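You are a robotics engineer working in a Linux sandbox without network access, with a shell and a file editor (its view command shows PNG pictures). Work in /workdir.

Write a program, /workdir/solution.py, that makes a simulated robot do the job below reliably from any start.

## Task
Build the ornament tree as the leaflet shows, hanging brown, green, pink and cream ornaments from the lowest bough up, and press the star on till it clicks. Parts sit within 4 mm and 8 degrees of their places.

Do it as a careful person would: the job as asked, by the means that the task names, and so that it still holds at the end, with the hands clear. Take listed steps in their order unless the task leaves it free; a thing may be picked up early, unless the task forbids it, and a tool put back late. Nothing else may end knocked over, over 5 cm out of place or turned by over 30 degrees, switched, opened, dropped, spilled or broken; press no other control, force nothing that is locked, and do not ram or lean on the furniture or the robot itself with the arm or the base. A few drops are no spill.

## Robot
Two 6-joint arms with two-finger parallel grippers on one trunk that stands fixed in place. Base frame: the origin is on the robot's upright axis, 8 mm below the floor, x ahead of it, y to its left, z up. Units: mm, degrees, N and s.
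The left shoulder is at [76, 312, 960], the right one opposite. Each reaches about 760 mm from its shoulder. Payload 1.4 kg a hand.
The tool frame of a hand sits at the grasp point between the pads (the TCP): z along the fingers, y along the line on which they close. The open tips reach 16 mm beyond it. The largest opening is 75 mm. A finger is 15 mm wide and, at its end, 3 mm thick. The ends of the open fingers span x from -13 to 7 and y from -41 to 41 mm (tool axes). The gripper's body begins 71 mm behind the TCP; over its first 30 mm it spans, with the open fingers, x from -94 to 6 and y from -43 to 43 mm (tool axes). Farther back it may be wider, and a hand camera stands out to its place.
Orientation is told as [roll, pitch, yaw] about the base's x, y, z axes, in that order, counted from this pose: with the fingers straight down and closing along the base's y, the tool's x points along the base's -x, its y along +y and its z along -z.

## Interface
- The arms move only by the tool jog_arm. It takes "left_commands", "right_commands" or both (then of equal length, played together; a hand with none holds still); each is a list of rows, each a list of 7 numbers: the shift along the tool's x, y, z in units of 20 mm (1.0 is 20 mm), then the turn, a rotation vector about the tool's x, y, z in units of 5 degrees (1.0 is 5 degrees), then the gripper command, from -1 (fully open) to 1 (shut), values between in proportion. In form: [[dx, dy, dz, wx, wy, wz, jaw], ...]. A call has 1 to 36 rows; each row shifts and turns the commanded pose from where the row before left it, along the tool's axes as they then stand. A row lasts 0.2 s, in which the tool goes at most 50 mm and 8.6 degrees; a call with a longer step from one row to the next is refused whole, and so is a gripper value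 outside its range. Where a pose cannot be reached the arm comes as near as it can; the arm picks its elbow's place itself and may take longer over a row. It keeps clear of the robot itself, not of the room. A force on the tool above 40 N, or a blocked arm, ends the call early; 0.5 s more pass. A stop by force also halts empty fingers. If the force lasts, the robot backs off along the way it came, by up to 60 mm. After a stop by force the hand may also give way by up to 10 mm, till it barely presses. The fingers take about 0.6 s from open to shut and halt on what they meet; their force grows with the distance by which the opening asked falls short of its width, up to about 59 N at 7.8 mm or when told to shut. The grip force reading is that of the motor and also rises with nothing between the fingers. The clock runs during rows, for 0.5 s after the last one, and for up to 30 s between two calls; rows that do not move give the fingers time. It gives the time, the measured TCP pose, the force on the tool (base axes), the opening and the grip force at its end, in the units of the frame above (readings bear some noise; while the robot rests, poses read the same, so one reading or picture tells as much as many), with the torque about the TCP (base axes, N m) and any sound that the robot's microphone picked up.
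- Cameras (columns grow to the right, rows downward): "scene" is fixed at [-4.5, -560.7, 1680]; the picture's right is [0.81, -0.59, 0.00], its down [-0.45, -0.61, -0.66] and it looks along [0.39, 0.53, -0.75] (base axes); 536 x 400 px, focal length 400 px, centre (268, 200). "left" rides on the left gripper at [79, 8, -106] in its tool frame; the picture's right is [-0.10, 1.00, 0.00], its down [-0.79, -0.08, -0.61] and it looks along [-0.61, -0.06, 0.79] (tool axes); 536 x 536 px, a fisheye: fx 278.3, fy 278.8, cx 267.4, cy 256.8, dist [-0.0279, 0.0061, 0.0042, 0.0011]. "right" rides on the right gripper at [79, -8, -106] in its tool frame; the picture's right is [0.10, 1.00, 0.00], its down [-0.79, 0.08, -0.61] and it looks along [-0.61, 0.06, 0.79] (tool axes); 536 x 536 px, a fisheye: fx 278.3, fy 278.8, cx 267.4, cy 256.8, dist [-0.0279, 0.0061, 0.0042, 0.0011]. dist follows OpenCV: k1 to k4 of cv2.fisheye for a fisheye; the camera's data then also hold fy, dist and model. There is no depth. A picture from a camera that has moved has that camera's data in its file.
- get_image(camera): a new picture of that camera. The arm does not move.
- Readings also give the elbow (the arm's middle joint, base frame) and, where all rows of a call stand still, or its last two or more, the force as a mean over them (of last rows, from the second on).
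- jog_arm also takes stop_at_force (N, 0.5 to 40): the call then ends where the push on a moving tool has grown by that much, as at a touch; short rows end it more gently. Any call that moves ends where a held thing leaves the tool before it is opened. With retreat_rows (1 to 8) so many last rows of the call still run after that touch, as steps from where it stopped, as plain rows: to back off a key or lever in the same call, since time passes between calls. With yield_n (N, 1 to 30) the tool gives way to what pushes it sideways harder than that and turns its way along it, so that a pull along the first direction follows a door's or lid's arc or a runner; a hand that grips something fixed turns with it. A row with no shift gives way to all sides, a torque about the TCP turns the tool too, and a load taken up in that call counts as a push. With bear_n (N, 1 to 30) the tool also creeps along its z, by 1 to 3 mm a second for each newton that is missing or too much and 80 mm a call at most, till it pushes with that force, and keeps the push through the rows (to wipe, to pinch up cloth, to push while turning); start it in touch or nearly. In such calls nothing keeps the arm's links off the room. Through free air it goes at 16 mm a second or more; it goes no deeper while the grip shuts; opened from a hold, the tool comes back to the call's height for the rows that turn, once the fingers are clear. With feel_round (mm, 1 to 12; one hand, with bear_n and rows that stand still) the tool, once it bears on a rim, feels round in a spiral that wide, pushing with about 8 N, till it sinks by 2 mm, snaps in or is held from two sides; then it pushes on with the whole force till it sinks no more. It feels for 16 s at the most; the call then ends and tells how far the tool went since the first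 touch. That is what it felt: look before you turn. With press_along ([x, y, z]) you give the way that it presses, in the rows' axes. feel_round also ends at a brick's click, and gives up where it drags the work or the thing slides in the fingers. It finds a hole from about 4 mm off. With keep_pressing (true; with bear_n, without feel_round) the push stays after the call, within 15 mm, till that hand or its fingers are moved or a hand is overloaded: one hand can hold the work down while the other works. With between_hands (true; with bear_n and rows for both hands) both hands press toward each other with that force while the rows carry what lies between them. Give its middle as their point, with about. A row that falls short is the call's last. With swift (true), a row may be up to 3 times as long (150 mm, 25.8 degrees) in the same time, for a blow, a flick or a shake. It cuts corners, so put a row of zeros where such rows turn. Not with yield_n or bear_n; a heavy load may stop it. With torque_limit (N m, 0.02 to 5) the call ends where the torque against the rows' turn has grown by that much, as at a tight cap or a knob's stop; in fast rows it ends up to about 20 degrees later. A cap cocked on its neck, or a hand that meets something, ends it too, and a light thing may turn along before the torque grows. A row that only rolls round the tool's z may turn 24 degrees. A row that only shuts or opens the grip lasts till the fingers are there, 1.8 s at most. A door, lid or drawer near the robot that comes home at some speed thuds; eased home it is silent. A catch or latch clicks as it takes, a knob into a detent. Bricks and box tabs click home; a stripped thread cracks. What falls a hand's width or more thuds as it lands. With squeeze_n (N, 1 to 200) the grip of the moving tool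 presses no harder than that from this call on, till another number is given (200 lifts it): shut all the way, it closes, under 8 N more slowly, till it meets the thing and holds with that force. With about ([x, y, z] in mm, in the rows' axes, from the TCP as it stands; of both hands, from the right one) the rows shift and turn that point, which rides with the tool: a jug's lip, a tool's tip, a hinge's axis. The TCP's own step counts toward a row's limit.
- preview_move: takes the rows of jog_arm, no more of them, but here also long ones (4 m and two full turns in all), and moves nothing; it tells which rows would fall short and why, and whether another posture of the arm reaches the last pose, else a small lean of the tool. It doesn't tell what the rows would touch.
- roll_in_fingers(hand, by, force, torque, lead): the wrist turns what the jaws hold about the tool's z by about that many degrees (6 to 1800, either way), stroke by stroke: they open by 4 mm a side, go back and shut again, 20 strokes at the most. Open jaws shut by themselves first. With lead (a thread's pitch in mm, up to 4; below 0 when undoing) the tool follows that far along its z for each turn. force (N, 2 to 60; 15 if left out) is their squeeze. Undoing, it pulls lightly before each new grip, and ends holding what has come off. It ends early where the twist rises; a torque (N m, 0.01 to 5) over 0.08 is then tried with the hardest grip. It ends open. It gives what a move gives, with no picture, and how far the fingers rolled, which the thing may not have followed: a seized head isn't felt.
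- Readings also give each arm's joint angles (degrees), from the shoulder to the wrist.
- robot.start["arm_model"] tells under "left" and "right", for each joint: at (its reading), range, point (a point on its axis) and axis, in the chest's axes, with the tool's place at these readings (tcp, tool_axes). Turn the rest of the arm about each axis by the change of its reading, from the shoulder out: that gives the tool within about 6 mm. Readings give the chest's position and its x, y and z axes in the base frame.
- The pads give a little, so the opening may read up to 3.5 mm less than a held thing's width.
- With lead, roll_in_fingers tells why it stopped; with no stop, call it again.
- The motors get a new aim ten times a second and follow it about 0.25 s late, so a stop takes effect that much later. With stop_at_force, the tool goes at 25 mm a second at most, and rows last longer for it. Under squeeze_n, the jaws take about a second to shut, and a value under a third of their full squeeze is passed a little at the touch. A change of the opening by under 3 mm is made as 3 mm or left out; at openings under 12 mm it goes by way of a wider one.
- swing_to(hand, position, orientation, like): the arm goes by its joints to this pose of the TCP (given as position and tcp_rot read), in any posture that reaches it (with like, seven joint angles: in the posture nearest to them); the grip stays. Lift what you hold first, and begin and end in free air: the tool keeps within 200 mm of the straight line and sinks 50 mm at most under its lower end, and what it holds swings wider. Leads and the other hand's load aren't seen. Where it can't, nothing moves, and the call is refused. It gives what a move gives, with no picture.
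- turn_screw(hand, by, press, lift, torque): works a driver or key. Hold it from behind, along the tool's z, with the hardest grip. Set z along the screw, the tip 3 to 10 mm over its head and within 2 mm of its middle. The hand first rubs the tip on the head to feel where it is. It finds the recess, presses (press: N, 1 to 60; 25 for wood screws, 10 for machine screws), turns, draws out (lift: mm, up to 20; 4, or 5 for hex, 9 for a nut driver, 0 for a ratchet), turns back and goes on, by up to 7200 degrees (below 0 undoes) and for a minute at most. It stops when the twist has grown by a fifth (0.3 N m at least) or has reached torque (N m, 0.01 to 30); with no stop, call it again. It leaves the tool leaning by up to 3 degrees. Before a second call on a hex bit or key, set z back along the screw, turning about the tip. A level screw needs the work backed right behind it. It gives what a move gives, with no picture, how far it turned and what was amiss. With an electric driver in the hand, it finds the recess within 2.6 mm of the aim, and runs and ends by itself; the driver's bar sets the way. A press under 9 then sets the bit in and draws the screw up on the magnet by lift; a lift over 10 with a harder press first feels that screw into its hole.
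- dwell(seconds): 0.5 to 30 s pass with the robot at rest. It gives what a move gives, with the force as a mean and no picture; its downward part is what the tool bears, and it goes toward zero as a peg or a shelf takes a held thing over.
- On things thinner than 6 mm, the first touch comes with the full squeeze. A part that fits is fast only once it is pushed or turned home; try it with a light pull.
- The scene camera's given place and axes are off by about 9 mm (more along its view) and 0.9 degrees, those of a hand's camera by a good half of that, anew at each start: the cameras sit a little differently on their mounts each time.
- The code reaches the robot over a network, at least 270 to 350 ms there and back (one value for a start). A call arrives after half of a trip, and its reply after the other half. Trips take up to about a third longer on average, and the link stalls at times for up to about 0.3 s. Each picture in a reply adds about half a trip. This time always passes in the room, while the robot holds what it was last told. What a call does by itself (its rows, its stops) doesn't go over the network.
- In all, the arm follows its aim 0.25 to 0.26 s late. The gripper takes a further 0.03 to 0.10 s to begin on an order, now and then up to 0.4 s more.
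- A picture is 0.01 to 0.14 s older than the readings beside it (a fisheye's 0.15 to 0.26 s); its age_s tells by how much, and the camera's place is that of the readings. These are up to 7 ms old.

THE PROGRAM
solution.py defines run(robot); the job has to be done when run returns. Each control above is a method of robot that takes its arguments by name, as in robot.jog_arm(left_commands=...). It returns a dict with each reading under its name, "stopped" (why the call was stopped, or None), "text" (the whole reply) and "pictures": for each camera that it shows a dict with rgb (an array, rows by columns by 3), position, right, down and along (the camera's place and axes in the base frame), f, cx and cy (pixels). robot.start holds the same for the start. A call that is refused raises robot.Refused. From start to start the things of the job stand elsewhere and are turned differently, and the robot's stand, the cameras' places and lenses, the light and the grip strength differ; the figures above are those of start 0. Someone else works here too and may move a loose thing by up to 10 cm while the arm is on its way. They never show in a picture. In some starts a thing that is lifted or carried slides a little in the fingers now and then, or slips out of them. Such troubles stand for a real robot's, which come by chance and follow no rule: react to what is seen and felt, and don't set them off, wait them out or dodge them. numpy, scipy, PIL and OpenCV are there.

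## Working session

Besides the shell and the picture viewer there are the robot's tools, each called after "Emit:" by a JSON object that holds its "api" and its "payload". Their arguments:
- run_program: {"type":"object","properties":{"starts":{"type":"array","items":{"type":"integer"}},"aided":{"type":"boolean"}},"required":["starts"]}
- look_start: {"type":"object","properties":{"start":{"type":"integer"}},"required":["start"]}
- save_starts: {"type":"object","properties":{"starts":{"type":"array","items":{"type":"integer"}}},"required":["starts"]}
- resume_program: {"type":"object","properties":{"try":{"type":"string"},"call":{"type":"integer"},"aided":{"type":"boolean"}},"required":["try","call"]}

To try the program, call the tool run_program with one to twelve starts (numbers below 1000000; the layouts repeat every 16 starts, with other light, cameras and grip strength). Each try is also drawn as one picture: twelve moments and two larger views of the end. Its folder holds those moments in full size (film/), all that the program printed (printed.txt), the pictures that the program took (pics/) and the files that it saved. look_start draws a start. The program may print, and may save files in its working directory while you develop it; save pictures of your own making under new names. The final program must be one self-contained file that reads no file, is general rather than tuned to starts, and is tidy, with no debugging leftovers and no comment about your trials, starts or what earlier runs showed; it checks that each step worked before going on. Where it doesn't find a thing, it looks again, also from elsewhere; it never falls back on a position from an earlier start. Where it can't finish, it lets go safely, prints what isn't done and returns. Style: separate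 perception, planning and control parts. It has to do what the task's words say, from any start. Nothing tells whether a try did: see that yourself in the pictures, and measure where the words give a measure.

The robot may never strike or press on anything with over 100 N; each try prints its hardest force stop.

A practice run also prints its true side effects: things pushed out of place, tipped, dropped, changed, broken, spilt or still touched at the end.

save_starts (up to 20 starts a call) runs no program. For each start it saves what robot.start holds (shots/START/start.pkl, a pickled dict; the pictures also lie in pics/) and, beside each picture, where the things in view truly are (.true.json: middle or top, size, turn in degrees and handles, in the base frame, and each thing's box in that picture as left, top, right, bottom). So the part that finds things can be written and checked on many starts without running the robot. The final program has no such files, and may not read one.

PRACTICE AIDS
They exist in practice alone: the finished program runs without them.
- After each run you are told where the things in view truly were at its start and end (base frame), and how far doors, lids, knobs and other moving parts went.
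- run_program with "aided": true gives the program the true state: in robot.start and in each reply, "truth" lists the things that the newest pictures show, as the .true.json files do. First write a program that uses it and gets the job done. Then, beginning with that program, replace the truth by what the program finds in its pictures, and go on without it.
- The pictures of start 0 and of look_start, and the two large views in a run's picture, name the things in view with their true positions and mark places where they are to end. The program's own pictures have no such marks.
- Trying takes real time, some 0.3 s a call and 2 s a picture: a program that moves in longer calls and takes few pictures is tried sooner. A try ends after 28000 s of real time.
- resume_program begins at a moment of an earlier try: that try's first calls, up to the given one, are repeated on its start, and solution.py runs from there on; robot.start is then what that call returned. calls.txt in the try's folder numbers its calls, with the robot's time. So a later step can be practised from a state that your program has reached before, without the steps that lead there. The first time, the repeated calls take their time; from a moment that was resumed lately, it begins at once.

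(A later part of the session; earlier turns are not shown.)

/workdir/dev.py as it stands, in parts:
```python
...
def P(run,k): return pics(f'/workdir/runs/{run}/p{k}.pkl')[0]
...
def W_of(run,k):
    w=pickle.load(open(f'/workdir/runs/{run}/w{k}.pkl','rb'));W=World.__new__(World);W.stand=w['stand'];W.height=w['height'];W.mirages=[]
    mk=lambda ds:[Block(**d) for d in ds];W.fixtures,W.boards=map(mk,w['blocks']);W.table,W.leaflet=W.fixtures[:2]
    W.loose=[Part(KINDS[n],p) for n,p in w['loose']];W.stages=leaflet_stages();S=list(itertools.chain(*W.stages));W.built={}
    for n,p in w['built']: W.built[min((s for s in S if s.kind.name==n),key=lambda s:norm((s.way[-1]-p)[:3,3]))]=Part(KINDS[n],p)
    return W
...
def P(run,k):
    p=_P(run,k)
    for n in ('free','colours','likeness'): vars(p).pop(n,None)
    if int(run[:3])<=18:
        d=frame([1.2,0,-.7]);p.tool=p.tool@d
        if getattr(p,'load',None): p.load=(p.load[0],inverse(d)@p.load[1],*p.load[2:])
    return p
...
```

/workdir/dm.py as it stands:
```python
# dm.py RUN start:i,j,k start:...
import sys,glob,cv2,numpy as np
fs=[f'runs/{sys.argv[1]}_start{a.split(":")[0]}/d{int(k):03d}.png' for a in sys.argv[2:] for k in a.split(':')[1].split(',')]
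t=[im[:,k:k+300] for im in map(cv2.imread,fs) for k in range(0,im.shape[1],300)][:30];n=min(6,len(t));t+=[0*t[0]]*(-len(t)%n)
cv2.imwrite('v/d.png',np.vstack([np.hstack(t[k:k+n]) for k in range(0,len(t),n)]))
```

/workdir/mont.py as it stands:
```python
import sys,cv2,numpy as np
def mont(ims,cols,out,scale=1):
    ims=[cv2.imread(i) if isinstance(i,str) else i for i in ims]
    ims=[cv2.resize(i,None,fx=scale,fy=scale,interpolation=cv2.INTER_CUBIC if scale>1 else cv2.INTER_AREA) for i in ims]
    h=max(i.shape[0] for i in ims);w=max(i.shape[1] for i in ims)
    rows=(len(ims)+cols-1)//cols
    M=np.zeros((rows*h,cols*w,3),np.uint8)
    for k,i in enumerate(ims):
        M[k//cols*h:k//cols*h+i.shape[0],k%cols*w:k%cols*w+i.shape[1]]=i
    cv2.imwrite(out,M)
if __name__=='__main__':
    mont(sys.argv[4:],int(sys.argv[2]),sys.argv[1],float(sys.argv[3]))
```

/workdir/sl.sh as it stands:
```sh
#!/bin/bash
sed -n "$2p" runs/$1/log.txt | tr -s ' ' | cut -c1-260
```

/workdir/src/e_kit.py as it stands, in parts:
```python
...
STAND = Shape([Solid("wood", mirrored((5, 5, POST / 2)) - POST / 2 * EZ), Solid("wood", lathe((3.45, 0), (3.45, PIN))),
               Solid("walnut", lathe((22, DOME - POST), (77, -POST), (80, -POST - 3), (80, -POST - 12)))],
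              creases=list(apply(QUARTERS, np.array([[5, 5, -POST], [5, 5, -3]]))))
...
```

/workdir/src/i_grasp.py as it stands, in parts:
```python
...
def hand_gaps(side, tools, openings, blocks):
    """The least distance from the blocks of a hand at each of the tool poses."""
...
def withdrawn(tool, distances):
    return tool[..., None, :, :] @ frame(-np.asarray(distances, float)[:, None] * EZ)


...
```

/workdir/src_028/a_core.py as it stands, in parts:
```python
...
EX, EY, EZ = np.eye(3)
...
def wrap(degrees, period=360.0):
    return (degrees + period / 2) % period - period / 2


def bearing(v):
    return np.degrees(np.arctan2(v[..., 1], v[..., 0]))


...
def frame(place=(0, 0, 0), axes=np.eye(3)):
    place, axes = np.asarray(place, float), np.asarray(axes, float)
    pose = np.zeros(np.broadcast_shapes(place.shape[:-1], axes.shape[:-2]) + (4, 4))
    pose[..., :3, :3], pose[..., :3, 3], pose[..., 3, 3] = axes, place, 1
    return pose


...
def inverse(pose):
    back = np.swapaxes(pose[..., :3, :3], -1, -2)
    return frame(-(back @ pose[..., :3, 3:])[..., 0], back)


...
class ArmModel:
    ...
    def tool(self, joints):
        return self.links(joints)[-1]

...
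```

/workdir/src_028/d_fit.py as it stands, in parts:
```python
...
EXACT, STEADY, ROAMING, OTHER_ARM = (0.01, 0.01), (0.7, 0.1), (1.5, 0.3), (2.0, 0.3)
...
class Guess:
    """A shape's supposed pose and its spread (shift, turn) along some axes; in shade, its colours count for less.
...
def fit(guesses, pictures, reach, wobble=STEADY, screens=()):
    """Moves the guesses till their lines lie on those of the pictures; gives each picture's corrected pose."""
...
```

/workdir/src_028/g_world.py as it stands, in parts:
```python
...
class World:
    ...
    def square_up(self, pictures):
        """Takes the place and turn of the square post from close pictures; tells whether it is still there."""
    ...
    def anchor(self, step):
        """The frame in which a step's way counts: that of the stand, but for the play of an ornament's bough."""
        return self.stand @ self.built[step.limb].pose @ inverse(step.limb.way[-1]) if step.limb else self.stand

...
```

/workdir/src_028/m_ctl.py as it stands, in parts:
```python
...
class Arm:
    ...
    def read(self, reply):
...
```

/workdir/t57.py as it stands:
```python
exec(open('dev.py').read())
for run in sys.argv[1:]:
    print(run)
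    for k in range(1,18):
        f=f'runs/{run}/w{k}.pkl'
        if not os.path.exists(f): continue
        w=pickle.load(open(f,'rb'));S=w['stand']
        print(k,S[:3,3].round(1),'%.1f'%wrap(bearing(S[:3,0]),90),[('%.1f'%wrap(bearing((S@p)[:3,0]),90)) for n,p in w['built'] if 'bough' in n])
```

```bash
cd /workdir; python3 t57.py 028_start51 028_start55 028_start62 028_start92 | awk 'NF==1 || $1==1||$1==2||$1==3||$1==4||$1==6||$1==8||$1==10||$1==12||$1==14||$1==17'; for r in 028_start51 030_start72 028_start55; do a=$(grep -n "===== longest" runs/$r/log.txt | head -1 | cut -d: -f1); b=$(grep -n "===== brown" runs/$r/log.txt | head -1 | cut -d: -f1); echo $r; ./sl.sh $r $((b-19)),$((b-2)) | grep -v -E "^ (rivals|limb|inhand|trip)" | cut -c1-150; ./sl.sh $r $a,$b | grep -E "^(PASS|ROUTE)"; done
```

```text
028_start51
1 [443.1  10.2 974.3] -18.0 []
2 [445.   15.8 974.7] -17.9 ['-15.7']
3 [447.8  15.  975.5] -17.9 ['-15.7']
4 [441.8  15.4 974.1] -17.8 ['-16.7']
6 [442.7  14.2 974.5] -16.9 ['-15.8', '-17.8']
8 [443.6  13.3 974.5] -14.9 ['-13.9', '-18.5']
10 [443.4  17.1 974.7] -15.1 ['-14.1', '-18.7', '-17.8']
12 [442.6  14.7 974.7] -17.8 ['-16.8', '-21.4', '-18.1']
14 [443.7  13.5 975.8] -15.3 ['-14.2', '-18.8', '-15.6', '-18.3']
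17 [444.8  12.5 974.4] -15.8 ['-16.0', '-18.6', '-18.2', '-19.1']
028_start55
1 [524.2 138.8 971.3] -12.6 []
2 [521.1 142.9 971. ] -13.7 ['-15.6']
3 [522.4 141.4 971.3] -13.5 ['-14.7']
4 [521.5 140.4 971. ] -13.4 ['-14.3']
6 [522.8 144.6 971.8] -12.8 ['-13.7', '-12.4']
8 [521.9 140.9 970.8] -12.6 ['-13.5', '-12.6']
10 [522.1 142.8 971.6] -13.7 ['-14.6', '-13.7', '-13.7']
12 [522.1 142.5 971.6] -13.8 ['-14.7', '-13.8', '-14.1']
14 [523.1 143.3 970.5] -12.9 ['-13.8', '-12.9', '-13.2', '-12.9']
17 [524.8 142.2 970.7] -13.4 ['-14.7', '-13.2', '-13.8', '-13.1']
028_start62
1 [369.  200.7 990.1] 25.4 []
2 [368.9 201.9 988.3] 25.6 ['25.3']
3 [368.8 201.7 988.7] 25.6 ['25.4']
4 [368.  201.6 989.3] 25.5 ['25.4']
6 [369.3 202.4 989.1] 25.1 ['25.1', '25.0']
8 [371.2 201.  987.1] 25.4 ['25.3', '25.6']
10 [367.  203.6 988.1] 25.0 ['25.0', '25.3', '25.1']
12 [368.4 202.7 988.1] 24.8 ['24.7', '25.1', '24.3']
14 [368.  203.1 987.8] 26.0 ['26.0', '26.3', '25.5', '26.0']
17 [370.7 201.7 986.9] 27.1 ['25.8', '26.0', '27.6', '25.8']
028_start92
1 [564.3 127.3 980.9] -23.1 []
2 [567.  130.4 980.6] -22.9 ['-23.0']
3 [567.2 131.9 980.6] -23.3 ['-22.2']
4 [565.  129.7 981.5] -23.3 ['-23.3']
6 [562.8 135.  980.5] -25.4 ['-25.4', '-25.1']
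8 [563.1 136.3 981.4] -24.8 ['-24.8', '-25.7']
10 [560.9 138.  980.9] -27.1 ['-27.1', '-27.9', '-27.2']
12 [561.9 137.4 980.5] -27.4 ['-27.4', '-28.2', '-26.9']
14 [561.4 140.4 980.8] -27.3 ['-27.3', '-28.1', '-26.8', '-26.9']
17 [564.2 138.2 979.7] -28.0 ['-28.1', '-27.9', '-29.0', '-27.6']
028_start51
 477 l n1 [470.6 9.3 999.3] lead [1.5 0.6 1.9 0.2 0.1 0.2] F [-0. -0. 0.] w 11.1 
 479 l n5 [471.2 8.9 984.2] lead [ 1.3 0.6 0.1 0.1 -0. 0.3] F [ 1. -1. 1.] w 11.1 
 487 l n35 [471.3 9.2 971.7] lead [ 1.5 0.2 -2.7 0.3 0.3 0.5] F [-2. 4. 3.] w 11.1 
shot 20 aim_at 0.88 fir0.90 wire0.88 hole0.64 | 0.85 wood0.90 walnut0.64 | 0.44 grey0.46
ENTRY [ 0.4 -0.6 -6.6 0.4 -0.1 0.1]
 491 l n1 [471.5 10. 971.2] lead [ 1.3 -0.6 -2.2 0.3 0.5 0.5] F [-1. 1. -1.] w 19.2 
 498 l n25 {'squeeze_n': 5, 'stop_at_force': 12} [472.6 9. 829.6] lead [0.2 0.8 0.1 0.2 0.2 0.1] F [-2. 0. 1.] w 19.2 
SEAT [ 1.3 -0.2 5.8 -0. -0. 0.1]
 499 l n1 [472.3 8.8 829.2] lead [0.5 1. 0.5 0.2 0.1 0.2] F [0. 0. 0.] w 23.1 
 503 l n14 [473.6 113.3 836.5] lead [ 0.5 0.9 2. 0.3 0.1 -0. ] F [ 1. -1. -2.] w 23.1 
 507 r n16 [ 226.3 -433.5 1102.4] lead [-1.1 1.3 0.9 -0.1 0.2 -0.2] F [ 1. -1. 2.] w 23.4 
 510 l n11 [539.8 58.2 892.9] lead [-0.1 0.7 -0.2 0.3 0.4 0.3] F [ 1. 1. -0.] w 23.1 
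 514 l n12 [489.6 42.9 909.4] lead [ 0. 0.7 0.9 -0. 0.2 0.2] F [ 4. -2. 0.] w 23.1 
shot 21 confirm 0.77 fir0.73 wire0.95 | 0.88 wood0.92 walnut0.85
PASS -6.9 [12.] [ 1. 3. -0.] [ 0. -0. -1.] [ 0.02 -1. 0. ]
PASS -4.8 [12.] [-30. -3. 0.] [ 0. -0. -1.] [-0.31 0.95 -0. ]
ROUTE left 0.0
030_start72
 470 r n5 [370.1 215.9 999.9] lead [-0.6 -0.5 -0.8 -0. 0. -0. ] F [2. 1. 1.] w 11.1 
 477 r n35 [369.8 215.2 986.1] lead [-0.3 0.2 -2.6 -0. 0.4 -0.4] F [-2. -2. 0.] w 11.1 
shot 19 aim_at 0.87 fir0.89 wire0.64 hole0.75 | 0.79 wood0.93 walnut0.73 | 0.79 grey0.83
ENTRY [ 0.4 0.1 -8.5 -0. -0.5 0.6]
 481 r n1 [370.1 215.4 983.8] lead [-0.6 0. -0.4 0.3 0.1 -0.1] F [-1. -0. -2.] w 19.0 
 487 r n25 {'squeeze_n': 5, 'stop_at_force': 12} [371. 215.2 846.3] lead [-1.4 -0.3 -1.3 -0. 0. 0.2] F [-2. -3. 2.] w 19.0 
SEAT [ 1.3 0. 6.2 0.4 -0.3 -0.4]
 488 r n1 [371. 215.4 846.4] lead [-1.4 -0.5 -1.4 -0. 0. 0.2] F [-2. -3. 2.] w 23.1 
 490 r n6 [389.9 174.6 846.9] lead [-1.2 -0.8 0.8 0. -0.1 -0.1] F [ 2. 3. -3.] w 23.1 
 498 r n31 [ 221.9 -428.8 1103.7] lead [-1.2 -0.6 -1.6 -0.1 0.2 -0. ] F [1. 0. 1.] w 23.1 
 501 l n14 [407.6 271.9 913.6] lead [-2. 0.7 -2.6 -0.3 0.2 -0. ] F [-3. -1. 0.] w 35.9 
 504 l n8 [389.3 320.3 827.4] lead [-1.5 0.1 -1.5 -0.3 0. -0.1] F [-2. -2. 1.] w 35.9 
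shot 20 confirm 0.81 fir0.79 wire0.92 | 0.74 wood0.89 walnut0.63
PASS -4.2 [12.] [27. -6. -0.] [ 0. -0. 1.] [-0.24 0.97 0. ]
ROUTE right 0.0
028_start55
 427 r n35 [513.5 115.1 964.4] lead [ 1.7 0.1 -3.5 -0.6 0.3 0.3] F [-0. -0. 0.] w 11.2 
shot 14 aim_at 0.83 fir0.86 wire0.90 hole0.22 | 0.79 wood0.89 walnut0.68 | 0.46 grey0.48
ENTRY [ -1.1 -0.6 -12.3 -1.1 0.5 0.5]
 431 r n1 [513.4 115.2 963.8] lead [ 1.8 -0. -2.9 0.2 0.4 0.3] F [ 0. 1. -0.] w 19.0 
 438 r n25 {'squeeze_n': 5, 'stop_at_force': 12} [514.8 116.1 828.2] lead [ 1. -0.2 -2.8 -0.1 0.6 0.5] F [-1. -3. 2.] w 19.0 
SEAT [ 1.3 0.9 6. -0.5 -0.2 -0. ]
 439 r n1 [515.3 115.6 828.2] lead [ 0.5 0.3 -2.8 -0.6 0.6 0.6] F [ 1. 1. -2.] w 23.1 
 441 r n6 [474.7 124.4 828. ] lead [-1.4 -0.3 0.1 -0.4 0.3 0.2] F [ 2. 2. -2.] w 23.1 
 449 r n31 [ 212.3 -432.7 1095.9] lead [ 5.1 2.7 5.6 -0.6 0.6 0.7] F [ 1. 0. -1.] w 23.1 
 454 l n25 [490.9 218.7 912.8] lead [ 2.1 -1.8 -1.7 0.2 0.1 0.2] F [ 4. -0. 0.] w 36.0 
 458 l n11 [566.2 222.4 914.7] lead [ 1. -1.2 -2. -0.1 0.3 0.2] F [-4. -0. -1.] w 36.0 
shot 15 confirm 0.84 fir0.82 wire0.94 | 0.88 wood0.96 walnut0.89
PASS -4.0 [12.] [26. -4. -0.] [ 0. -0. 1.] [-0.04 1. 0. ]
ROUTE right 0.0
```

```bash
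cd /workdir; cat > t59.py <<'EOF'
# room of the hand at each ornament's release
exec(open('dev.py').read())
R=[]
for d in sorted(sum((glob.glob(f'runs/{r}_start*') for r in sys.argv[1:]),[])):
    run=d[5:];L=open(f'{d}/log.txt').read().splitlines()
    calls=[l.split() for l in open(f'{d}/calls.txt')];pt=[float(c[1]) for c in calls if c[3]=='get_image'];ct=[];t=0
    for l in L:
        w=l.lstrip('! ').split()
        if len(w)>2 and w[0].isdigit() and w[1] in 'lr': t=float(w[0])
        if l.startswith(('ROUTE','REROUTE')) and 'None' not in l: cost=float(w[-1])
        if l.startswith('CONFIRM True'): ct.append((t+1.5,cost))
    for k in (3,4,7,8,11,12,15,16):
        W=W_of(run,k);s=list(W.built)[-1];j=max(j for j,t in enumerate(pt) if t<=ct[k-1][0])
        while not P(run,j).load: j-=1
        a=P(run,j);del W.built[s];W.loose=[];held=a.tool@a.load[1]
        way=max((W.anchor(s)@s.way@al for al in s.kind.alike),key=lambda w:np.trace(w[0,:3,:3].T@held[:3,:3]))
        ring=frame(42*EZ);dR=frame(axes=way[0,:3,:3].T@held[:3,:3]);way=way@ring@dR@inverse(ring)
        tools=way@inverse(a.load[1]);side=1 if a.hand=='left' else -1;B=[b for p in W.tree for b in p.blocks]
        g=[hand_gaps(side,T,np.full(len(T),o),B).min() for T,o in((tools,41.),(withdrawn(tools[-1],[0,15,30,45]),55.),(withdrawn(tools[-1],[0,15,30,45]),50.))]
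        c=inverse(a.load[1])[:3,1]
        R.append((g[1],f'{run} {k} {a.hand[0]} cost {ct[k-1][1]} room {np.round(g)} closing {c}'))
R.sort()
for r in R[:42]: print(r[1])
print(np.percentile([r[0] for r in R],[10,25,50,75,90]))
EOF
timeout 550 python3 t59.py 028 030
```

```text
030_start108 16 r cost 0.0 room [ 2. -2.  1.] closing [1.   0.   0.06]
028_start62 16 l cost 0.0 room [ 5. -2.  1.] closing [-0.97  0.1  -0.2 ]
028_start92 16 r cost 0.0 room [4. 1. 3.] closing [-1.   -0.03  0.09]
028_start92 15 l cost 0.0 room [0. 2. 2.] closing [ 0.85 -0.46 -0.27]
030_start67 16 r cost 0.0 room [8. 2. 5.] closing [-1.    0.01 -0.01]
028_start49 16 r cost 0.0 room [8. 3. 5.] closing [ 0.99 -0.11 -0.02]
030_start78 8 l cost 0.0 room [-0.  3.  2.] closing [ 0.91 -0.41 -0.01]
030_start63 8 l cost 0.0 room [-1.  4.  2.] closing [0.63 0.77 0.11]
028_start48 12 r cost 0.0 room [-1.  4.  2.] closing [0.68 0.72 0.11]
030_start59 8 l cost 0.0 room [10.  4.  4.] closing [ 0.9   0.18 -0.39]
028_start62 4 l cost 0.0 room [-1.  4.  3.] closing [-0.4  -0.92  0.  ]
028_start52 4 l cost 0.0 room [-2.  4.  1.] closing [ 0.46  0.89 -0.02]
028_start92 7 l cost 0.0 room [-1.  4.  2.] closing [-0.64  0.77  0.01]
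030_start77 12 r cost 0.0 room [-1.  4.  3.] closing [-0.8  -0.58  0.17]
028_start55 15 l cost 0.0 room [5. 4. 7.] closing [0.96 0.23 0.15]
028_start57 8 r cost 0.0 room [-1.  5.  2.] closing [ 0.63  0.78 -0.03]
030_start77 16 l cost 1.5 room [-1.  5.  2.] closing [ 0.7  -0.67  0.24]
028_start48 3 l cost 0.0 room [-0.  5.  3.] closing [ 0.58 -0.81 -0.03]
030_start67 12 r cost 0.0 room [5. 5. 5.] closing [-1.    0.09  0.02]
030_start77 8 l cost 1.2 room [1. 5. 2.] closing [ 0.76 -0.61 -0.23]
030_start53 11 l cost 0.0 room [-2.  5.  2.] closing [ 0.67 -0.71  0.2 ]
030_start82 16 l cost 0.0 room [0. 6. 3.] closing [ 0.44 -0.89 -0.04]
030_start63 16 l cost 0.0 room [6. 6. 6.] closing [ 0.3  -0.95 -0.08]
028_start48 7 r cost 0.0 room [6. 6. 6.] closing [-0.6   0.01  0.8 ]
028_start49 7 r cost 0.0 room [0. 6. 4.] closing [-0.77 -0.61 -0.16]
030_start77 4 l cost 0.0 room [2. 7. 7.] closing [0.97 0.23 0.  ]
028_start52 15 l cost 0.0 room [-1.  7.  4.] closing [ 0.73 -0.67  0.16]
028_start52 8 l cost 0.0 room [2. 7. 5.] closing [-0.7  -0.7  -0.12]
028_start55 16 r cost 0.0 room [ 9.  7. 10.] closing [0.98 0.17 0.03]
028_start92 8 r cost 0.9 room [4. 7. 8.] closing [-0.87 -0.14 -0.47]
030_start72 8 l cost 0.0 room [5. 7. 7.] closing [ 0.33  0.94 -0.01]
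028_start57 11 l cost 0.0 room [1. 7. 5.] closing [ 0.64 -0.76 -0.14]
028_start55 3 l cost 0.0 room [6. 7. 7.] closing [ 0.23 -0.96  0.16]
028_start49 15 r cost 0.0 room [2. 7. 5.] closing [0.53 0.85 0.01]
028_start56 12 l cost 0.0 room [4. 7. 6.] closing [0.66 0.75 0.02]
028_start58 16 l cost 2.7 room [3. 7. 6.] closing [ 0.64 -0.77 -0.03]
028_start55 7 l cost 0.0 room [2. 7. 5.] closing [-0.61  0.79  0.02]
030_start82 4 l cost 0.0 room [1. 8. 6.] closing [-0.71 -0.71 -0.05]
030_start67 11 r cost 0.0 room [-0.  8.  5.] closing [ 0.23 -0.97 -0.11]
028_start48 16 l cost 0.0 room [5. 8. 8.] closing [-0.71  0.7  -0.07]
030_start108 4 l cost 0.0 room [1. 8. 5.] closing [-0.72  0.68  0.15]
030_start53 4 r cost 0.0 room [5. 8. 8.] closing [ 0.51 -0.86  0.08]
[ 4.71  7.97 12.15 15.79 19.24]
```

```bash
cd /workdir; cat runs/029_start92/log.txt | tail -22 | cut -c1-170; timeout 300 python3 - <<'EOF'
import re
s=open('/workdir/t59.py').read().replace("for r in R[:42]: print(r[1])","for r in R: print(r[1])").replace("{r}_start*","{r}")
import sys;sys.argv=['x','030_start67'];exec(s)
EOF
python3 dm.py 030 67:28,29,30
```

```text
T 14 want [-0.3  2.7 -0. ] -7 pre [1.4 3.7 1. ] -7.0 5 post [-0.4  1.9 -3. ] -2.0 4 (-2.0, 4)
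T 15 want [-0.6 -2.7 -0.9] 1 pre [-0.4 -3.8  2. ] 1.0 5 post [-0.4 -0.3 -3. ] 2.0 1 (2.0, 1)
T 16 want [-1.2  1.5 -0.2] 7 pre [-0.9 -2.9  1. ] 7.0 1 post [-0.4 -0.3 -3. ] 2.0 4 (2.0, 4)
T 17 want [-0.8 -3.6  2.6] 7 pre [-1.4 -6.5  5. ] 7.0 3 post [-0.4 -0.3 -3. ] 5.0 4 (5.0, 4)
T 18 want [-0.4  4.1  1.7] -1 pre [ 0.1 -0.6  4. ] -4.0 3 post [-0.4 -1.6 -3. ] -4.0 4 (-4.0, 4)
T 19 want [0.7 4.5 4.7] -1 pre [0.5 3.3 7. ] -1.0 2 post [-0.4  1.9 -3. ] 0.0 3 (0.0, 3)
T 20 want [ 1.5 -0.   1.9] 5 pre [-0.4 -2.6  3. ] 4.0 4 post [-0.4 -0.3 -3. ] 2.0 4 (2.0, 4)
T 21 want [-0.5  2.1  3.1] 7 pre [-2.2 -1.3  6. ] 7.0 4 post [-0.4 -0.3 -3. ] 5.0 4 (5.0, 4)
T 22 want [-2.3  2.1  4.5] 7 pre [-3.5 -0.8  9. ] 7.0 4 post [ 0.  1. -3.] 6.0 1 (6.0, 1)
T 23 want [-2.9  3.3  4.9] 7 pre [-4.4  1.   9. ] 7.0 2 post [-0.4  1.9 -3. ] 7.0 3 (7.0, 3)
T 24 want [-2.1  4.3  4.3] 5 pre [-2.2  2.   7. ] 6.0 3 post [-0.4  1.9 -3. ] 6.0 2 (6.0, 2)
T 25 want [-0.1 -2.4  3.7] 7 pre [ 1.4 -1.7  5. ] 7.0 4 post [-0.4  1.9 -3. ] 5.0 3 (5.0, 3)
T 26 want [-1.4  0.4  1.4] 7 pre [-1.3  0.2  3. ] 7.0 4 post [-0.4  1.9 -3. ] 6.0 3 (6.0, 3)
T 27 want [-2.8  2.1  2.5] -8 pre [-2.1 -0.5  3. ] -9.0 3 post [-0.4  0.6 -3. ] -4.0 4 (-4.0, 4)
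T 28 want [ 1.3 -4.4  3.4] 0 pre [ 1.3 -5.2  5. ] 0.0 6 post [-0.4 -0.3 -3. ] -2.0 4 (-2.0, 4)
T 29 want [ 2.6 -3.9  4. ] -7 pre [ 1.8 -3.9  7. ] -7.0 4 post [-0.4 -0.3 -3. ] -4.0 4 (-4.0, 4)
T 30 want [-0.9 -0.6  4.8] 1 pre [ 0.  -2.5  6. ] 1.0 3 post [-0.4 -0.3 -3. ] 0.0 4 (0.0, 4)
T 31 want [-1.4 -2.3  4.3] -4 pre [-2.2 -1.3  8. ] -4.0 4 post [-0.4 -0.3 -3. ] -3.0 4 (-3.0, 4)
T 32 want [-2.3 -1.9  2.3] 1 pre [-2.2 -2.5  6. ] 0.0 2 post [-0.4 -0.3 -3. ] 0.0 4 (0.0, 4)
T 33 want [1.9 0.5 0.4] -1 pre [ 1.8 -0.3  3. ] -1.0 3 post [-0.4 -0.3 -3. ] -2.0 4 (-2.0, 4)
T 34 want [1.9 1.1 4.7] -2 pre [2.7 0.1 5. ] -2.0 2 post [-0.4 -0.3 -3. ] -2.0 3 (-2.0, 3)
T 35 want [0.3 0.8 4. ] -6 pre [0.5 0.1 5. ] -6.0 3 post [-0.4 -0.3 -3. ] -4.0 4 (-4.0, 4)
030_start67 16 r cost 0.0 room [8. 2. 5.] closing [-1.    0.01 -0.01]
030_start67 12 r cost 0.0 room [5. 5. 5.] closing [-1.    0.09  0.02]
030_start67 11 r cost 0.0 room [-0.  8.  5.] closing [ 0.23 -0.97 -0.11]
030_start67 8 l cost 1.9 room [ 3. 11.  8.] closing [ 0.72 -0.66  0.2 ]
030_start67 3 r cost 0.0 room [ 5. 12. 10.] closing [0.12 0.99 0.03]
030_start67 4 r cost 4.6 room [ 7. 13. 10.] closing [-0.42  0.91 -0.01]
030_start67 15 r cost 0.0 room [ 9. 16. 13.] closing [0.25 0.97 0.02]
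030_start67 7 r cost 0.0 room [12. 17. 17.] closing [ 0.08  1.   -0.02]
[ 4.17  6.9  11.47 13.42 16.14]
```

View /workdir/v/d.png

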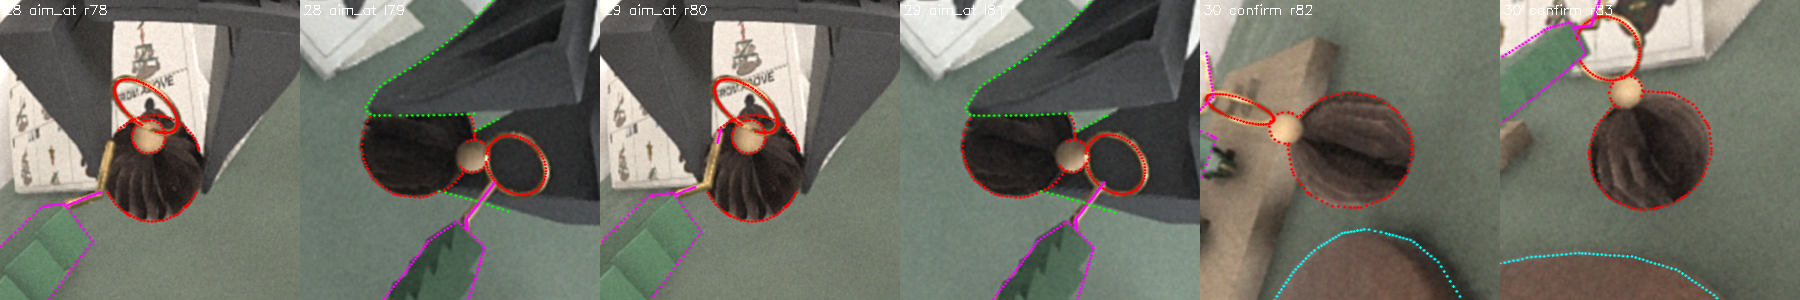

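```bash
cd /workdir; grep -n "EXACT\b.*=\|ROAMING.*=" src/d_fit.py | head -3; sed -n '/^def best_fit/,/^$/p' src/d_fit.py; sed -n '/^def viewpoint/,$p' src/h_plan.py; sed -n '/^def unloading/,$p' src/i_grasp.py; cat > t60.py <<'EOF'
# accuracy of the post-only yaw at the first study
exec(open('dev.py').read())
T={'030':{53:-174,54:113,59:-111,63:-170,77:136,82:3,67:-107,72:-167,78:25,108:-110}}
for s,y in T['030'].items():
    run=f'030_start{s}';W=W_of(run,1);W.built={}
    calls=[l.split() for l in open(f'runs/{run}/calls.txt')];pt=[float(c[1]) for c in calls if c[3]=='get_image']
    L=open(f'runs/{run}/log.txt').read().splitlines()
    for l in L:
        w=l.lstrip('! ').split()
        if len(w)>2 and w[0].isdigit() and w[1] in 'lr': t=float(w[0])
        if l.startswith('SURVEY'): W.stand[:3,3]=np.array(l.split('[')[1].split(']')[0].split(),float)
        if 'square_up' in l: break
    j=max(j for j,x in enumerate(pt) if x<=t+1.5);ps=[P(run,k) for k in range(j-3,j+1)]
    W.square_up(ps);out=[wrap(bearing(W.stand[:3,0])-y,90)]
    for k in range(4):
        g=Guess(STAND,W.stand,(8,8,4,.5,.5,5));fit([g],ps[:k]+ps[k+1:],5,ROAMING);out.append(wrap(bearing(g.pose[:3,0])-y,90))
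    print(s,np.round(out,1),flush=True)
EOF
timeout 550 python3 t60.py
```

```text
6:EXACT, STEADY, ROAMING, OTHER_ARM = (0.01, 0.01), (0.7, 0.1), (1.5, 0.3), (2.0, 0.3)
def best_fit(rivals, pictures, reach, wobble=STEADY, screens=()):
    """The one of several guesses at the same thing that fits best."""
    for guess in rivals:
        fit([guess], pictures, reach, wobble, screens)
    return max(rivals, key=lambda guess: guess.merit)

def viewpoint(space, start, points, screens, rate, random, distance, roaming):
    """A posture from which the camera sees the points past the screens.

    Rate judges the directions to look from; the lower the roaming, the nearer the posture is to the start.
    """
    count, model, target = 6000, space.model, points.mean(0)
    heading = bearing(target - model.base[:3, 3]) + random.normal(0, 12, count)
    pitch, roll, spin = random.uniform([-125, -85, -110], [20, 85, 110], (count, 3)).T
    inward = random.uniform(0, 20, count)
    rays = rotation(np.column_stack([random.uniform(-1, 1, count) * (18 + inward), -inward, 0 * inward])) @ EZ
    away = distance + random.exponential(45, count)
    tools = frame(target) @ tool_axes(heading, pitch, roll) @ turn(EZ, spin) @ frame(-CAMERA - away[:, None] * rays)
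    joints, eyes = model.solve(tools), apply(tools, CAMERA)
    merit = rate(unit(eyes - target)) - away / 120 - np.nan_to_num(norm(joints - start)) / roaming
    order = np.argsort(-merit)
    best = (-np.inf, None)
    for batch in np.array_split(order[(model.slack(joints[order]) > 3) & (joints[order, 1] > -50)], 16):
        if not len(batch) or merit[batch[0]] < best[0]:
            break
        batch = batch[space.clearance(joints[batch]) > MARGIN + 2]
        if len(batch):
            total = merit[batch] + 5 * (in_sight(points, eyes[batch], screens) - 1)
            best = max(best, (total.max(), batch[total.argmax()]))
    if best[1] is None:
        raise Setback("found no place to look from")
    return joints[best[1]]


def unloading(model, load, opening, blocks, table, random, count=6000):
    """A tool pose in which a held part all but rests on a free spot of the table."""
    kind = load.kind
    spots = apply(table.pose, random.uniform(-1, 1, (count, 3)) * (table.half - 90) * [1, 1, 0] + table.half * EZ)
    tilt, drop = random.exponential(8, count), 2 + random.exponential(6, count)
    poses = turn(EZ, random.uniform(0, 360, count)) @ turn(EX, tilt) @ turn(EZ, random.uniform(0, 360, count))
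    poses = poses @ random.choice(kind.rests.reshape(-1, 4, 4), count) @ random.choice(kind.alike, count)
    poses = frame(spots) @ raised(poses, drop - kind.lowest(poses))
    tools, room = poses @ inverse(load.pose), room_round(kind, poses, blocks, table)
    legs = [(np.concatenate([lifted(tools, [0, APPROACH]), withdrawn(tools, [APPROACH])], 1), np.full(count, opening + SPARE), blocks)]
    merit = ease(model, legs, room > 10) + room / 15 - tilt / 8 - drop / 5 - (stretch(model, spots) / 70) ** 2
    if merit.max() == -np.inf:
        raise Setback(f"found no place to put the {kind.name} down")
    return tools[merit.argmax()]


53 [0.8 0.7 0.7 0.8 0.8]
54 [-3.6 -1.5 -5.  -4.6 -5.1]
59 [0.5 0.4 0.7 0.5 0.3]
63 [-4.2 -4.9 -2.8 -4.5 -4.3]
77 [-2.2 -1.2 -2.8 -2.4 -2.7]
82 [-1.1 -1.1 -0.7 -1.3 -1. ]
67 [-1.9 -1.6 -1.8 -1.3 -1.8]
72 [-1.6 -1.9 -1.5 -1.2 -1.8]
78 [-0.8 -0.9 -0.7 -0.6 -1. ]
108 [-2.2 -2.7 -1.8 -1.9 -3.1]
```

```bash
cd /workdir; sed -n '/^def stretch/,/^def unloading/p' src/i_grasp.py; sed -n '/def move/,$p' src/m_ctl.py; grep -n -B1 -A14 "^FINGERTIP" src/*_*.py | cut -d- -f3- | cut -c1-200
```

```text
def stretch(model, places):
    """How far places are from the distance at which an arm works best."""
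    return abs(norm((places - model.base[:3, 3])[:, :2]) - 360)


def shoving(model, part, blocks, bed, table, random, count=12000):
    """(merit, tool poses, shift): how the fingertips come down beside a loose part and push it to a handier spot."""
    kind, level, opening = part.kind, part.kind.lowest(part.pose), np.full(count, FORK)
    course, behind, length, share, pitch, roll, spin = random.uniform(
        [0, 15, 30, 0, -70, -40, -115], [360, 55, 130, 0.4, 10, 40, 115], (count, 7)).T
    way = rotation(course[:, None] * EZ) @ EX
    tips, shifts = part.place - behind[:, None] * way, length[:, None] * way
    start = frame(tips) @ tool_axes(bearing(tips - model.base[:3, 3]), pitch, roll) @ turn(EZ, spin) @ frame(-16 * EZ)
    lowest = apply(start, hand_spheres(model.side, FORK)[:4, :3])[..., 2].min(-1)
    start = raised(start, level + 4 + share * (part.place[2] - level) - lowest)
    end = frame(shifts + (behind[:, None] - 15) * way) @ start
    tools = np.stack([raised(start, APPROACH), raised(start, 15), start, frame(shifts / 2) @ start, end, raised(end, APPROACH)], 1)
    room = room_round(kind, frame(np.linspace(0, 1, 6)[:, None, None] * shifts) @ part.pose, blocks, table)
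    wanted = (room.min(0) > np.minimum(room[0], 0) - 1) & (inland(table, part.place + shifts) > 60)
    merit = ease(model, [(tools[:, :3], opening, blocks + bed + part.blocks), (tools[:, 3:], opening, blocks)], wanted)
    merit += room[-1] / 20 - stretch(model, part.place + shifts) / 50 - behind / 30
    return merit.max(), tools[merit.argmax(), ::2], shifts[merit.argmax()]


def unloading(model, load, opening, blocks, table, random, count=6000):
    def move(self, *poses, step=8.0, **options):
        legs = itertools.pairwise([self.tool, *poses])
        self.follow(np.concatenate([straight(start, end, step, step / 2) for start, end in legs]), **options)

    def reach(self, *poses, step=8.0):
        """Moves through free air and makes up for what the soft joints fall short by."""
        self.move(*poses, step=step)
        for _ in range(2):
            short = twist_between(self.tool, poses[-1])
            if 1.4 < norm(short) < 7:
                self.move(nudged(self.tool, 0.7 * short))

    def open_to(self, width):
        self.jaw = max(1 - width / 37.5, -1)
        self.jog(self.still(1))

    def shut(self, force):
        self.jaw = 1.0
        self.jog(self.still(1), squeeze_n=float(force))

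    def picture(self):
        data = self.robot.get_image(camera=self.hand)["pictures"][self.hand]
        return Picture(self.hand, data, self.mount, self.opening, self.model)


# and sections through a finger, each as its spans in x, y and z.
28.2], [-15.6, -0.1, 2.8], [-4.6, 0.15, 15.6],
                      [4.4, 0.2, 14.9], [7.7, 1.5, 12.8], [7.8, 6.5, -15.1]])
FINGER = np.array([list(itertools.product(*spans)) for spans in (
    ((-4.2, 5.8), (0.3, 2.4), [16.1]), ((-7, 7), (0.1, 3.1), [13.6]), ((-19, 6.6), (0.2, 4.3), [0]),
    ((-33, 7), (1.3, 8.5), [-15]), ((-45, 7), (2.2, 14.5), [-28]), ((-64, 8), (2, 23), [-54]), ((-71, 11), (2, 23), [-69]))])
# Spread and usual values of the logarithms of brightness, red over green, and green over blue.
MATERIALS = {
    "table": ((0.24, 0.02, 0.025), (0.0, -0.085, 0.115)),
    "board": ((0.22, 0.02, 0.022), (0.05, 0.11, 0.17)),
    "wood": ((0.3, 0.03, 0.033), (0.25, 0.14, 0.265), (-0.2, 0.18, 0.3), (0.7, 0.08, 0.22)),
    "walnut": ((0.27, 0.03, 0.027), (-0.25, 0.2, 0.135), (-0.15, 0.27, 0.19), (-0.7, 0.22, 0.15), (-0.4, 0.16, 0.1)),
    "fir": ((0.35, 0.04, 0.04), (-0.5, -0.21, 0.2)),
    "gold": ((0.25, 0.035, 0.06), (0.3, 0.15, 0.5), (-0.15, 0.15, 0.45), (0.55, 0.07, 0.38), (0.75, 0.0, 0.27)),
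    "brown": ((0.27, 0.04, 0.035), (-1.08, 0.115, 0.08)),
    "green": ((0.28, 0.03, 0.035), (-0.8, -0.07, 0.135)),
```

```bash
cd /workdir; sed -n '/def venture/,/^def in_sight/p' src/h_plan.py; sed -n '/^class Arm/,/def move/p' src/m_ctl.py; python3 dm.py 030 72:39,40,45,46
```

```text
    def venture(self, tree):
        """A random posture, mostly one near those of a tree."""
        random, model = self.random, self.space.model
        if random.random() < 0.3:
            return random.uniform([-70, -30, 50, 0, 50, -100], [70, 40, 130, 85, 130, 100])
        twist = np.r_[random.normal([0, 0, 60], 65), random.normal(0, 20, 3)] * random.uniform(0.1, 1.5)
        return model.solve(nudged(model.tool(tree[random.integers(len(tree))][-1]), twist))

    def corners(self):
        """Postures joined by free straight legs, found by growing random trees from both ends; the margin shrinks if need be."""
        if self.free(*self.ends):
            return self.ends
        trees = [[[end]] for end in self.ends]
        for step in range(1500):
            own, other = trees[step % 2], trees[1 - step % 2]
            self.margin = np.interp(step, [200, 800], [MARGIN, MARGIN / 3])
            aim = self.venture(own)
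            if np.isnan(aim).any():
                continue
            branch = min(own, key=lambda way: norm(way[-1] - aim))
            reached, _ = self.free_part(branch[-1], aim)
            if len(reached) > 2:
                own.append(branch + [reached[-1]])
                facing = min(other, key=lambda way: norm(way[-1] - reached[-1]) * self.random.uniform(0.6, 1))
                if self.free(reached[-1], facing[-1]):
                    return self.shortened((own[-1] + facing[::-1])[::-1 if step % 2 else 1])
        raise Impasse("found no free way for the arm")

    def shortened(self, way):
        """A way without needless corners; that of a load is also drawn taut, which keeps it low."""
        way, kept = [q for a, b in itertools.pairwise(way) for q in np.linspace(a, b, 4)[:-1]] + way[-1:], [0]
        for k in range(len(way) - 1):
            if k == kept[-1]:
                kept.append(next((j for j in range(len(way) - 1, k + 1, -1) if self.free(way[k], way[j])), k + 1))
        way = np.array(way)[kept]
        for share, k in itertools.product((0.5, 0.5, 0.25) if len(self.space.load) else (), range(1, len(way) - 1)):
            corner = way[k] + share * ((way[k - 1] + way[k + 1]) / 2 - way[k])
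            if self.free(way[k - 1], corner) and self.free(corner, way[k + 1]):
                way[k] = corner
        return way

    def poses(self, speed=42.0):
        """One tool pose for each row of the way, closer together near obstacles and at corners."""
        rows, space = [], self.space
        for a, b in itertools.pairwise(self.corners()):
            joints = space.between(a, b)
            steps = space.travel_of(joints)
            run = np.r_[0, np.cumsum(steps)]
            pace = np.clip(np.minimum(1.2 * space.clearance(joints), 10 + np.minimum(run, 0.5 * (run[-1] - run))), 8, speed)
            clock = np.r_[0, np.cumsum(steps / pace[1:] + 1e-6)]
            share = np.interp(np.linspace(0, clock[-1], int(clock[-1]) + 2)[1:], clock, np.linspace(0, 1, len(clock)))
            rows.append(a + share[:, None] * (b - a))
        return space.model.tool(np.concatenate(rows))


def tool_axes(heading, pitch, roll=0.0):
    """The tool pointing down, then rolled, pitched (below zero: pointing ahead) and headed."""
    return turn(EZ, heading) @ turn(EY, pitch) @ turn(EX, roll) @ turn(EY, 180)


def in_sight(points, eyes, blocks):
class Arm:
    """One arm, commanded in true poses; its load is a part in the tool frame."""

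    def __init__(self, robot, hand):
        self.robot, self.hand = robot, hand
        self.nominal, self.model = ArmModel(hand), ArmModel(hand)
        self.mount = inverse(stated_tool(robot.start, hand)) @ stated_camera(robot.start["pictures"][hand])
        self.jaw, self.load, self.grasp, self.clicked = -1.0, None, None, False
        self.read(robot.start)
        # The pose last commanded, and the twist by which it leads the tool when nothing touches.
        self.aim, self.lead = self.stated, np.zeros(6)

    def read(self, reply):
        self.reply = reply
        self.stated = stated_tool(reply, self.hand)
        self.readings = self.nominal.solve(self.stated)
        if np.isnan(self.readings).any():
            self.readings = np.delete(reply[self.hand + "_joint angles"], 2)
        self.opening = reply[self.hand + "_grip_width"]
        self.force = np.array(reply[self.hand + "_force"])

    @property
    def joints(self):
        return self.model.joints(self.readings)

    @property
    def tool(self):
        return self.model.tool(self.joints)

    @property
    def hold(self):
        """The grasp as it has turned out."""
        return replace(self.grasp, tool=inverse(self.load.pose)[None], width=np.array([self.opening]))

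    def space(self, blocks):
        load = carried_spheres(self.load.pose, self.load.kind.spheres) if self.load else np.zeros((0, 4))
        return Space(self.model, blocks, self.opening, load)

    @property
    def obstacles(self):
        return self.space([]).obstacles(self.joints)

    def within_reach(self, poses):
        return poses[self.model.slack(self.model.solve(poses)) > 1]

    def jog(self, rows, **options):
        """One call; tells whether it ran to its end."""
        try:
            self.read(self.robot.jog_arm(**{self.hand + "_commands": rows}, **options))
        except self.robot.Refused as refusal:
            raise Setback(f"a move of the {self.hand} arm was refused") from refusal
        text = self.reply["text"]
        self.clicked |= bool(re.search("heard:.*(snap|click)", text))
        through = not self.reply["stopped"] and "out of reach" not in text
        for row in np.array(rows):
            self.aim = self.aim @ frame(20 * row[:3], rotation(5 * row[3:6])) if through else self.stated
        if self.load and (self.opening < 0.4 * self.grasp.width[0] or "left the tool" in text):
            kind, self.load = self.load.kind, None
            raise Setback(f"the {kind.name} slipped out of the {self.hand} hand")
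        return through

    def still(self, count):
        return [[0.0] * 6 + [self.jaw]] * count

    def rows(self, poses, push):
        joints = self.model.solve(np.asarray(poses))
        if np.isnan(joints).any():
            raise Setback("a pose is out of reach")
        rows, last = [], self.aim
        readings = self.model.readings(joints) + np.reshape(push, (-1, 1)) * self.model.give(joints)
        for goal in nudged(self.nominal.tool(readings), self.lead):
            for pose in straight(last, goal, 48, 8.4):
                step, last = inverse(last) @ pose, pose
                rows.append(np.r_[step[:3, 3] / 20, rotation_vector(step) / 5, self.jaw].tolist())
        return rows

    def feel(self, poses, push=0.0, rest=0, **options):
        """Runs through poses in touch with something, pressing down by push; tells whether nothing stopped it."""
        rows = self.rows(poses, push) + self.still(rest)
        return all(self.jog(rows[k:k + 36], **options) for k in range(0, len(rows), 36))

    def follow(self, poses, rest=0, touching=False):
        if not touching:
            if norm(twist_between(self.stated, self.aim) / [6, 6, 6, 1.2, 1.2, 1.2]) > 1:
                self.aim = self.stated
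            self.lead = twist_between(self.stated, self.aim)
        if not self.feel(poses, rest=rest):
            raise (Balk if "would meet" in self.reply["text"] else Setback)(f"the {self.hand} arm was held up on its way")

    def move(self, *poses, step=8.0, **options):
```

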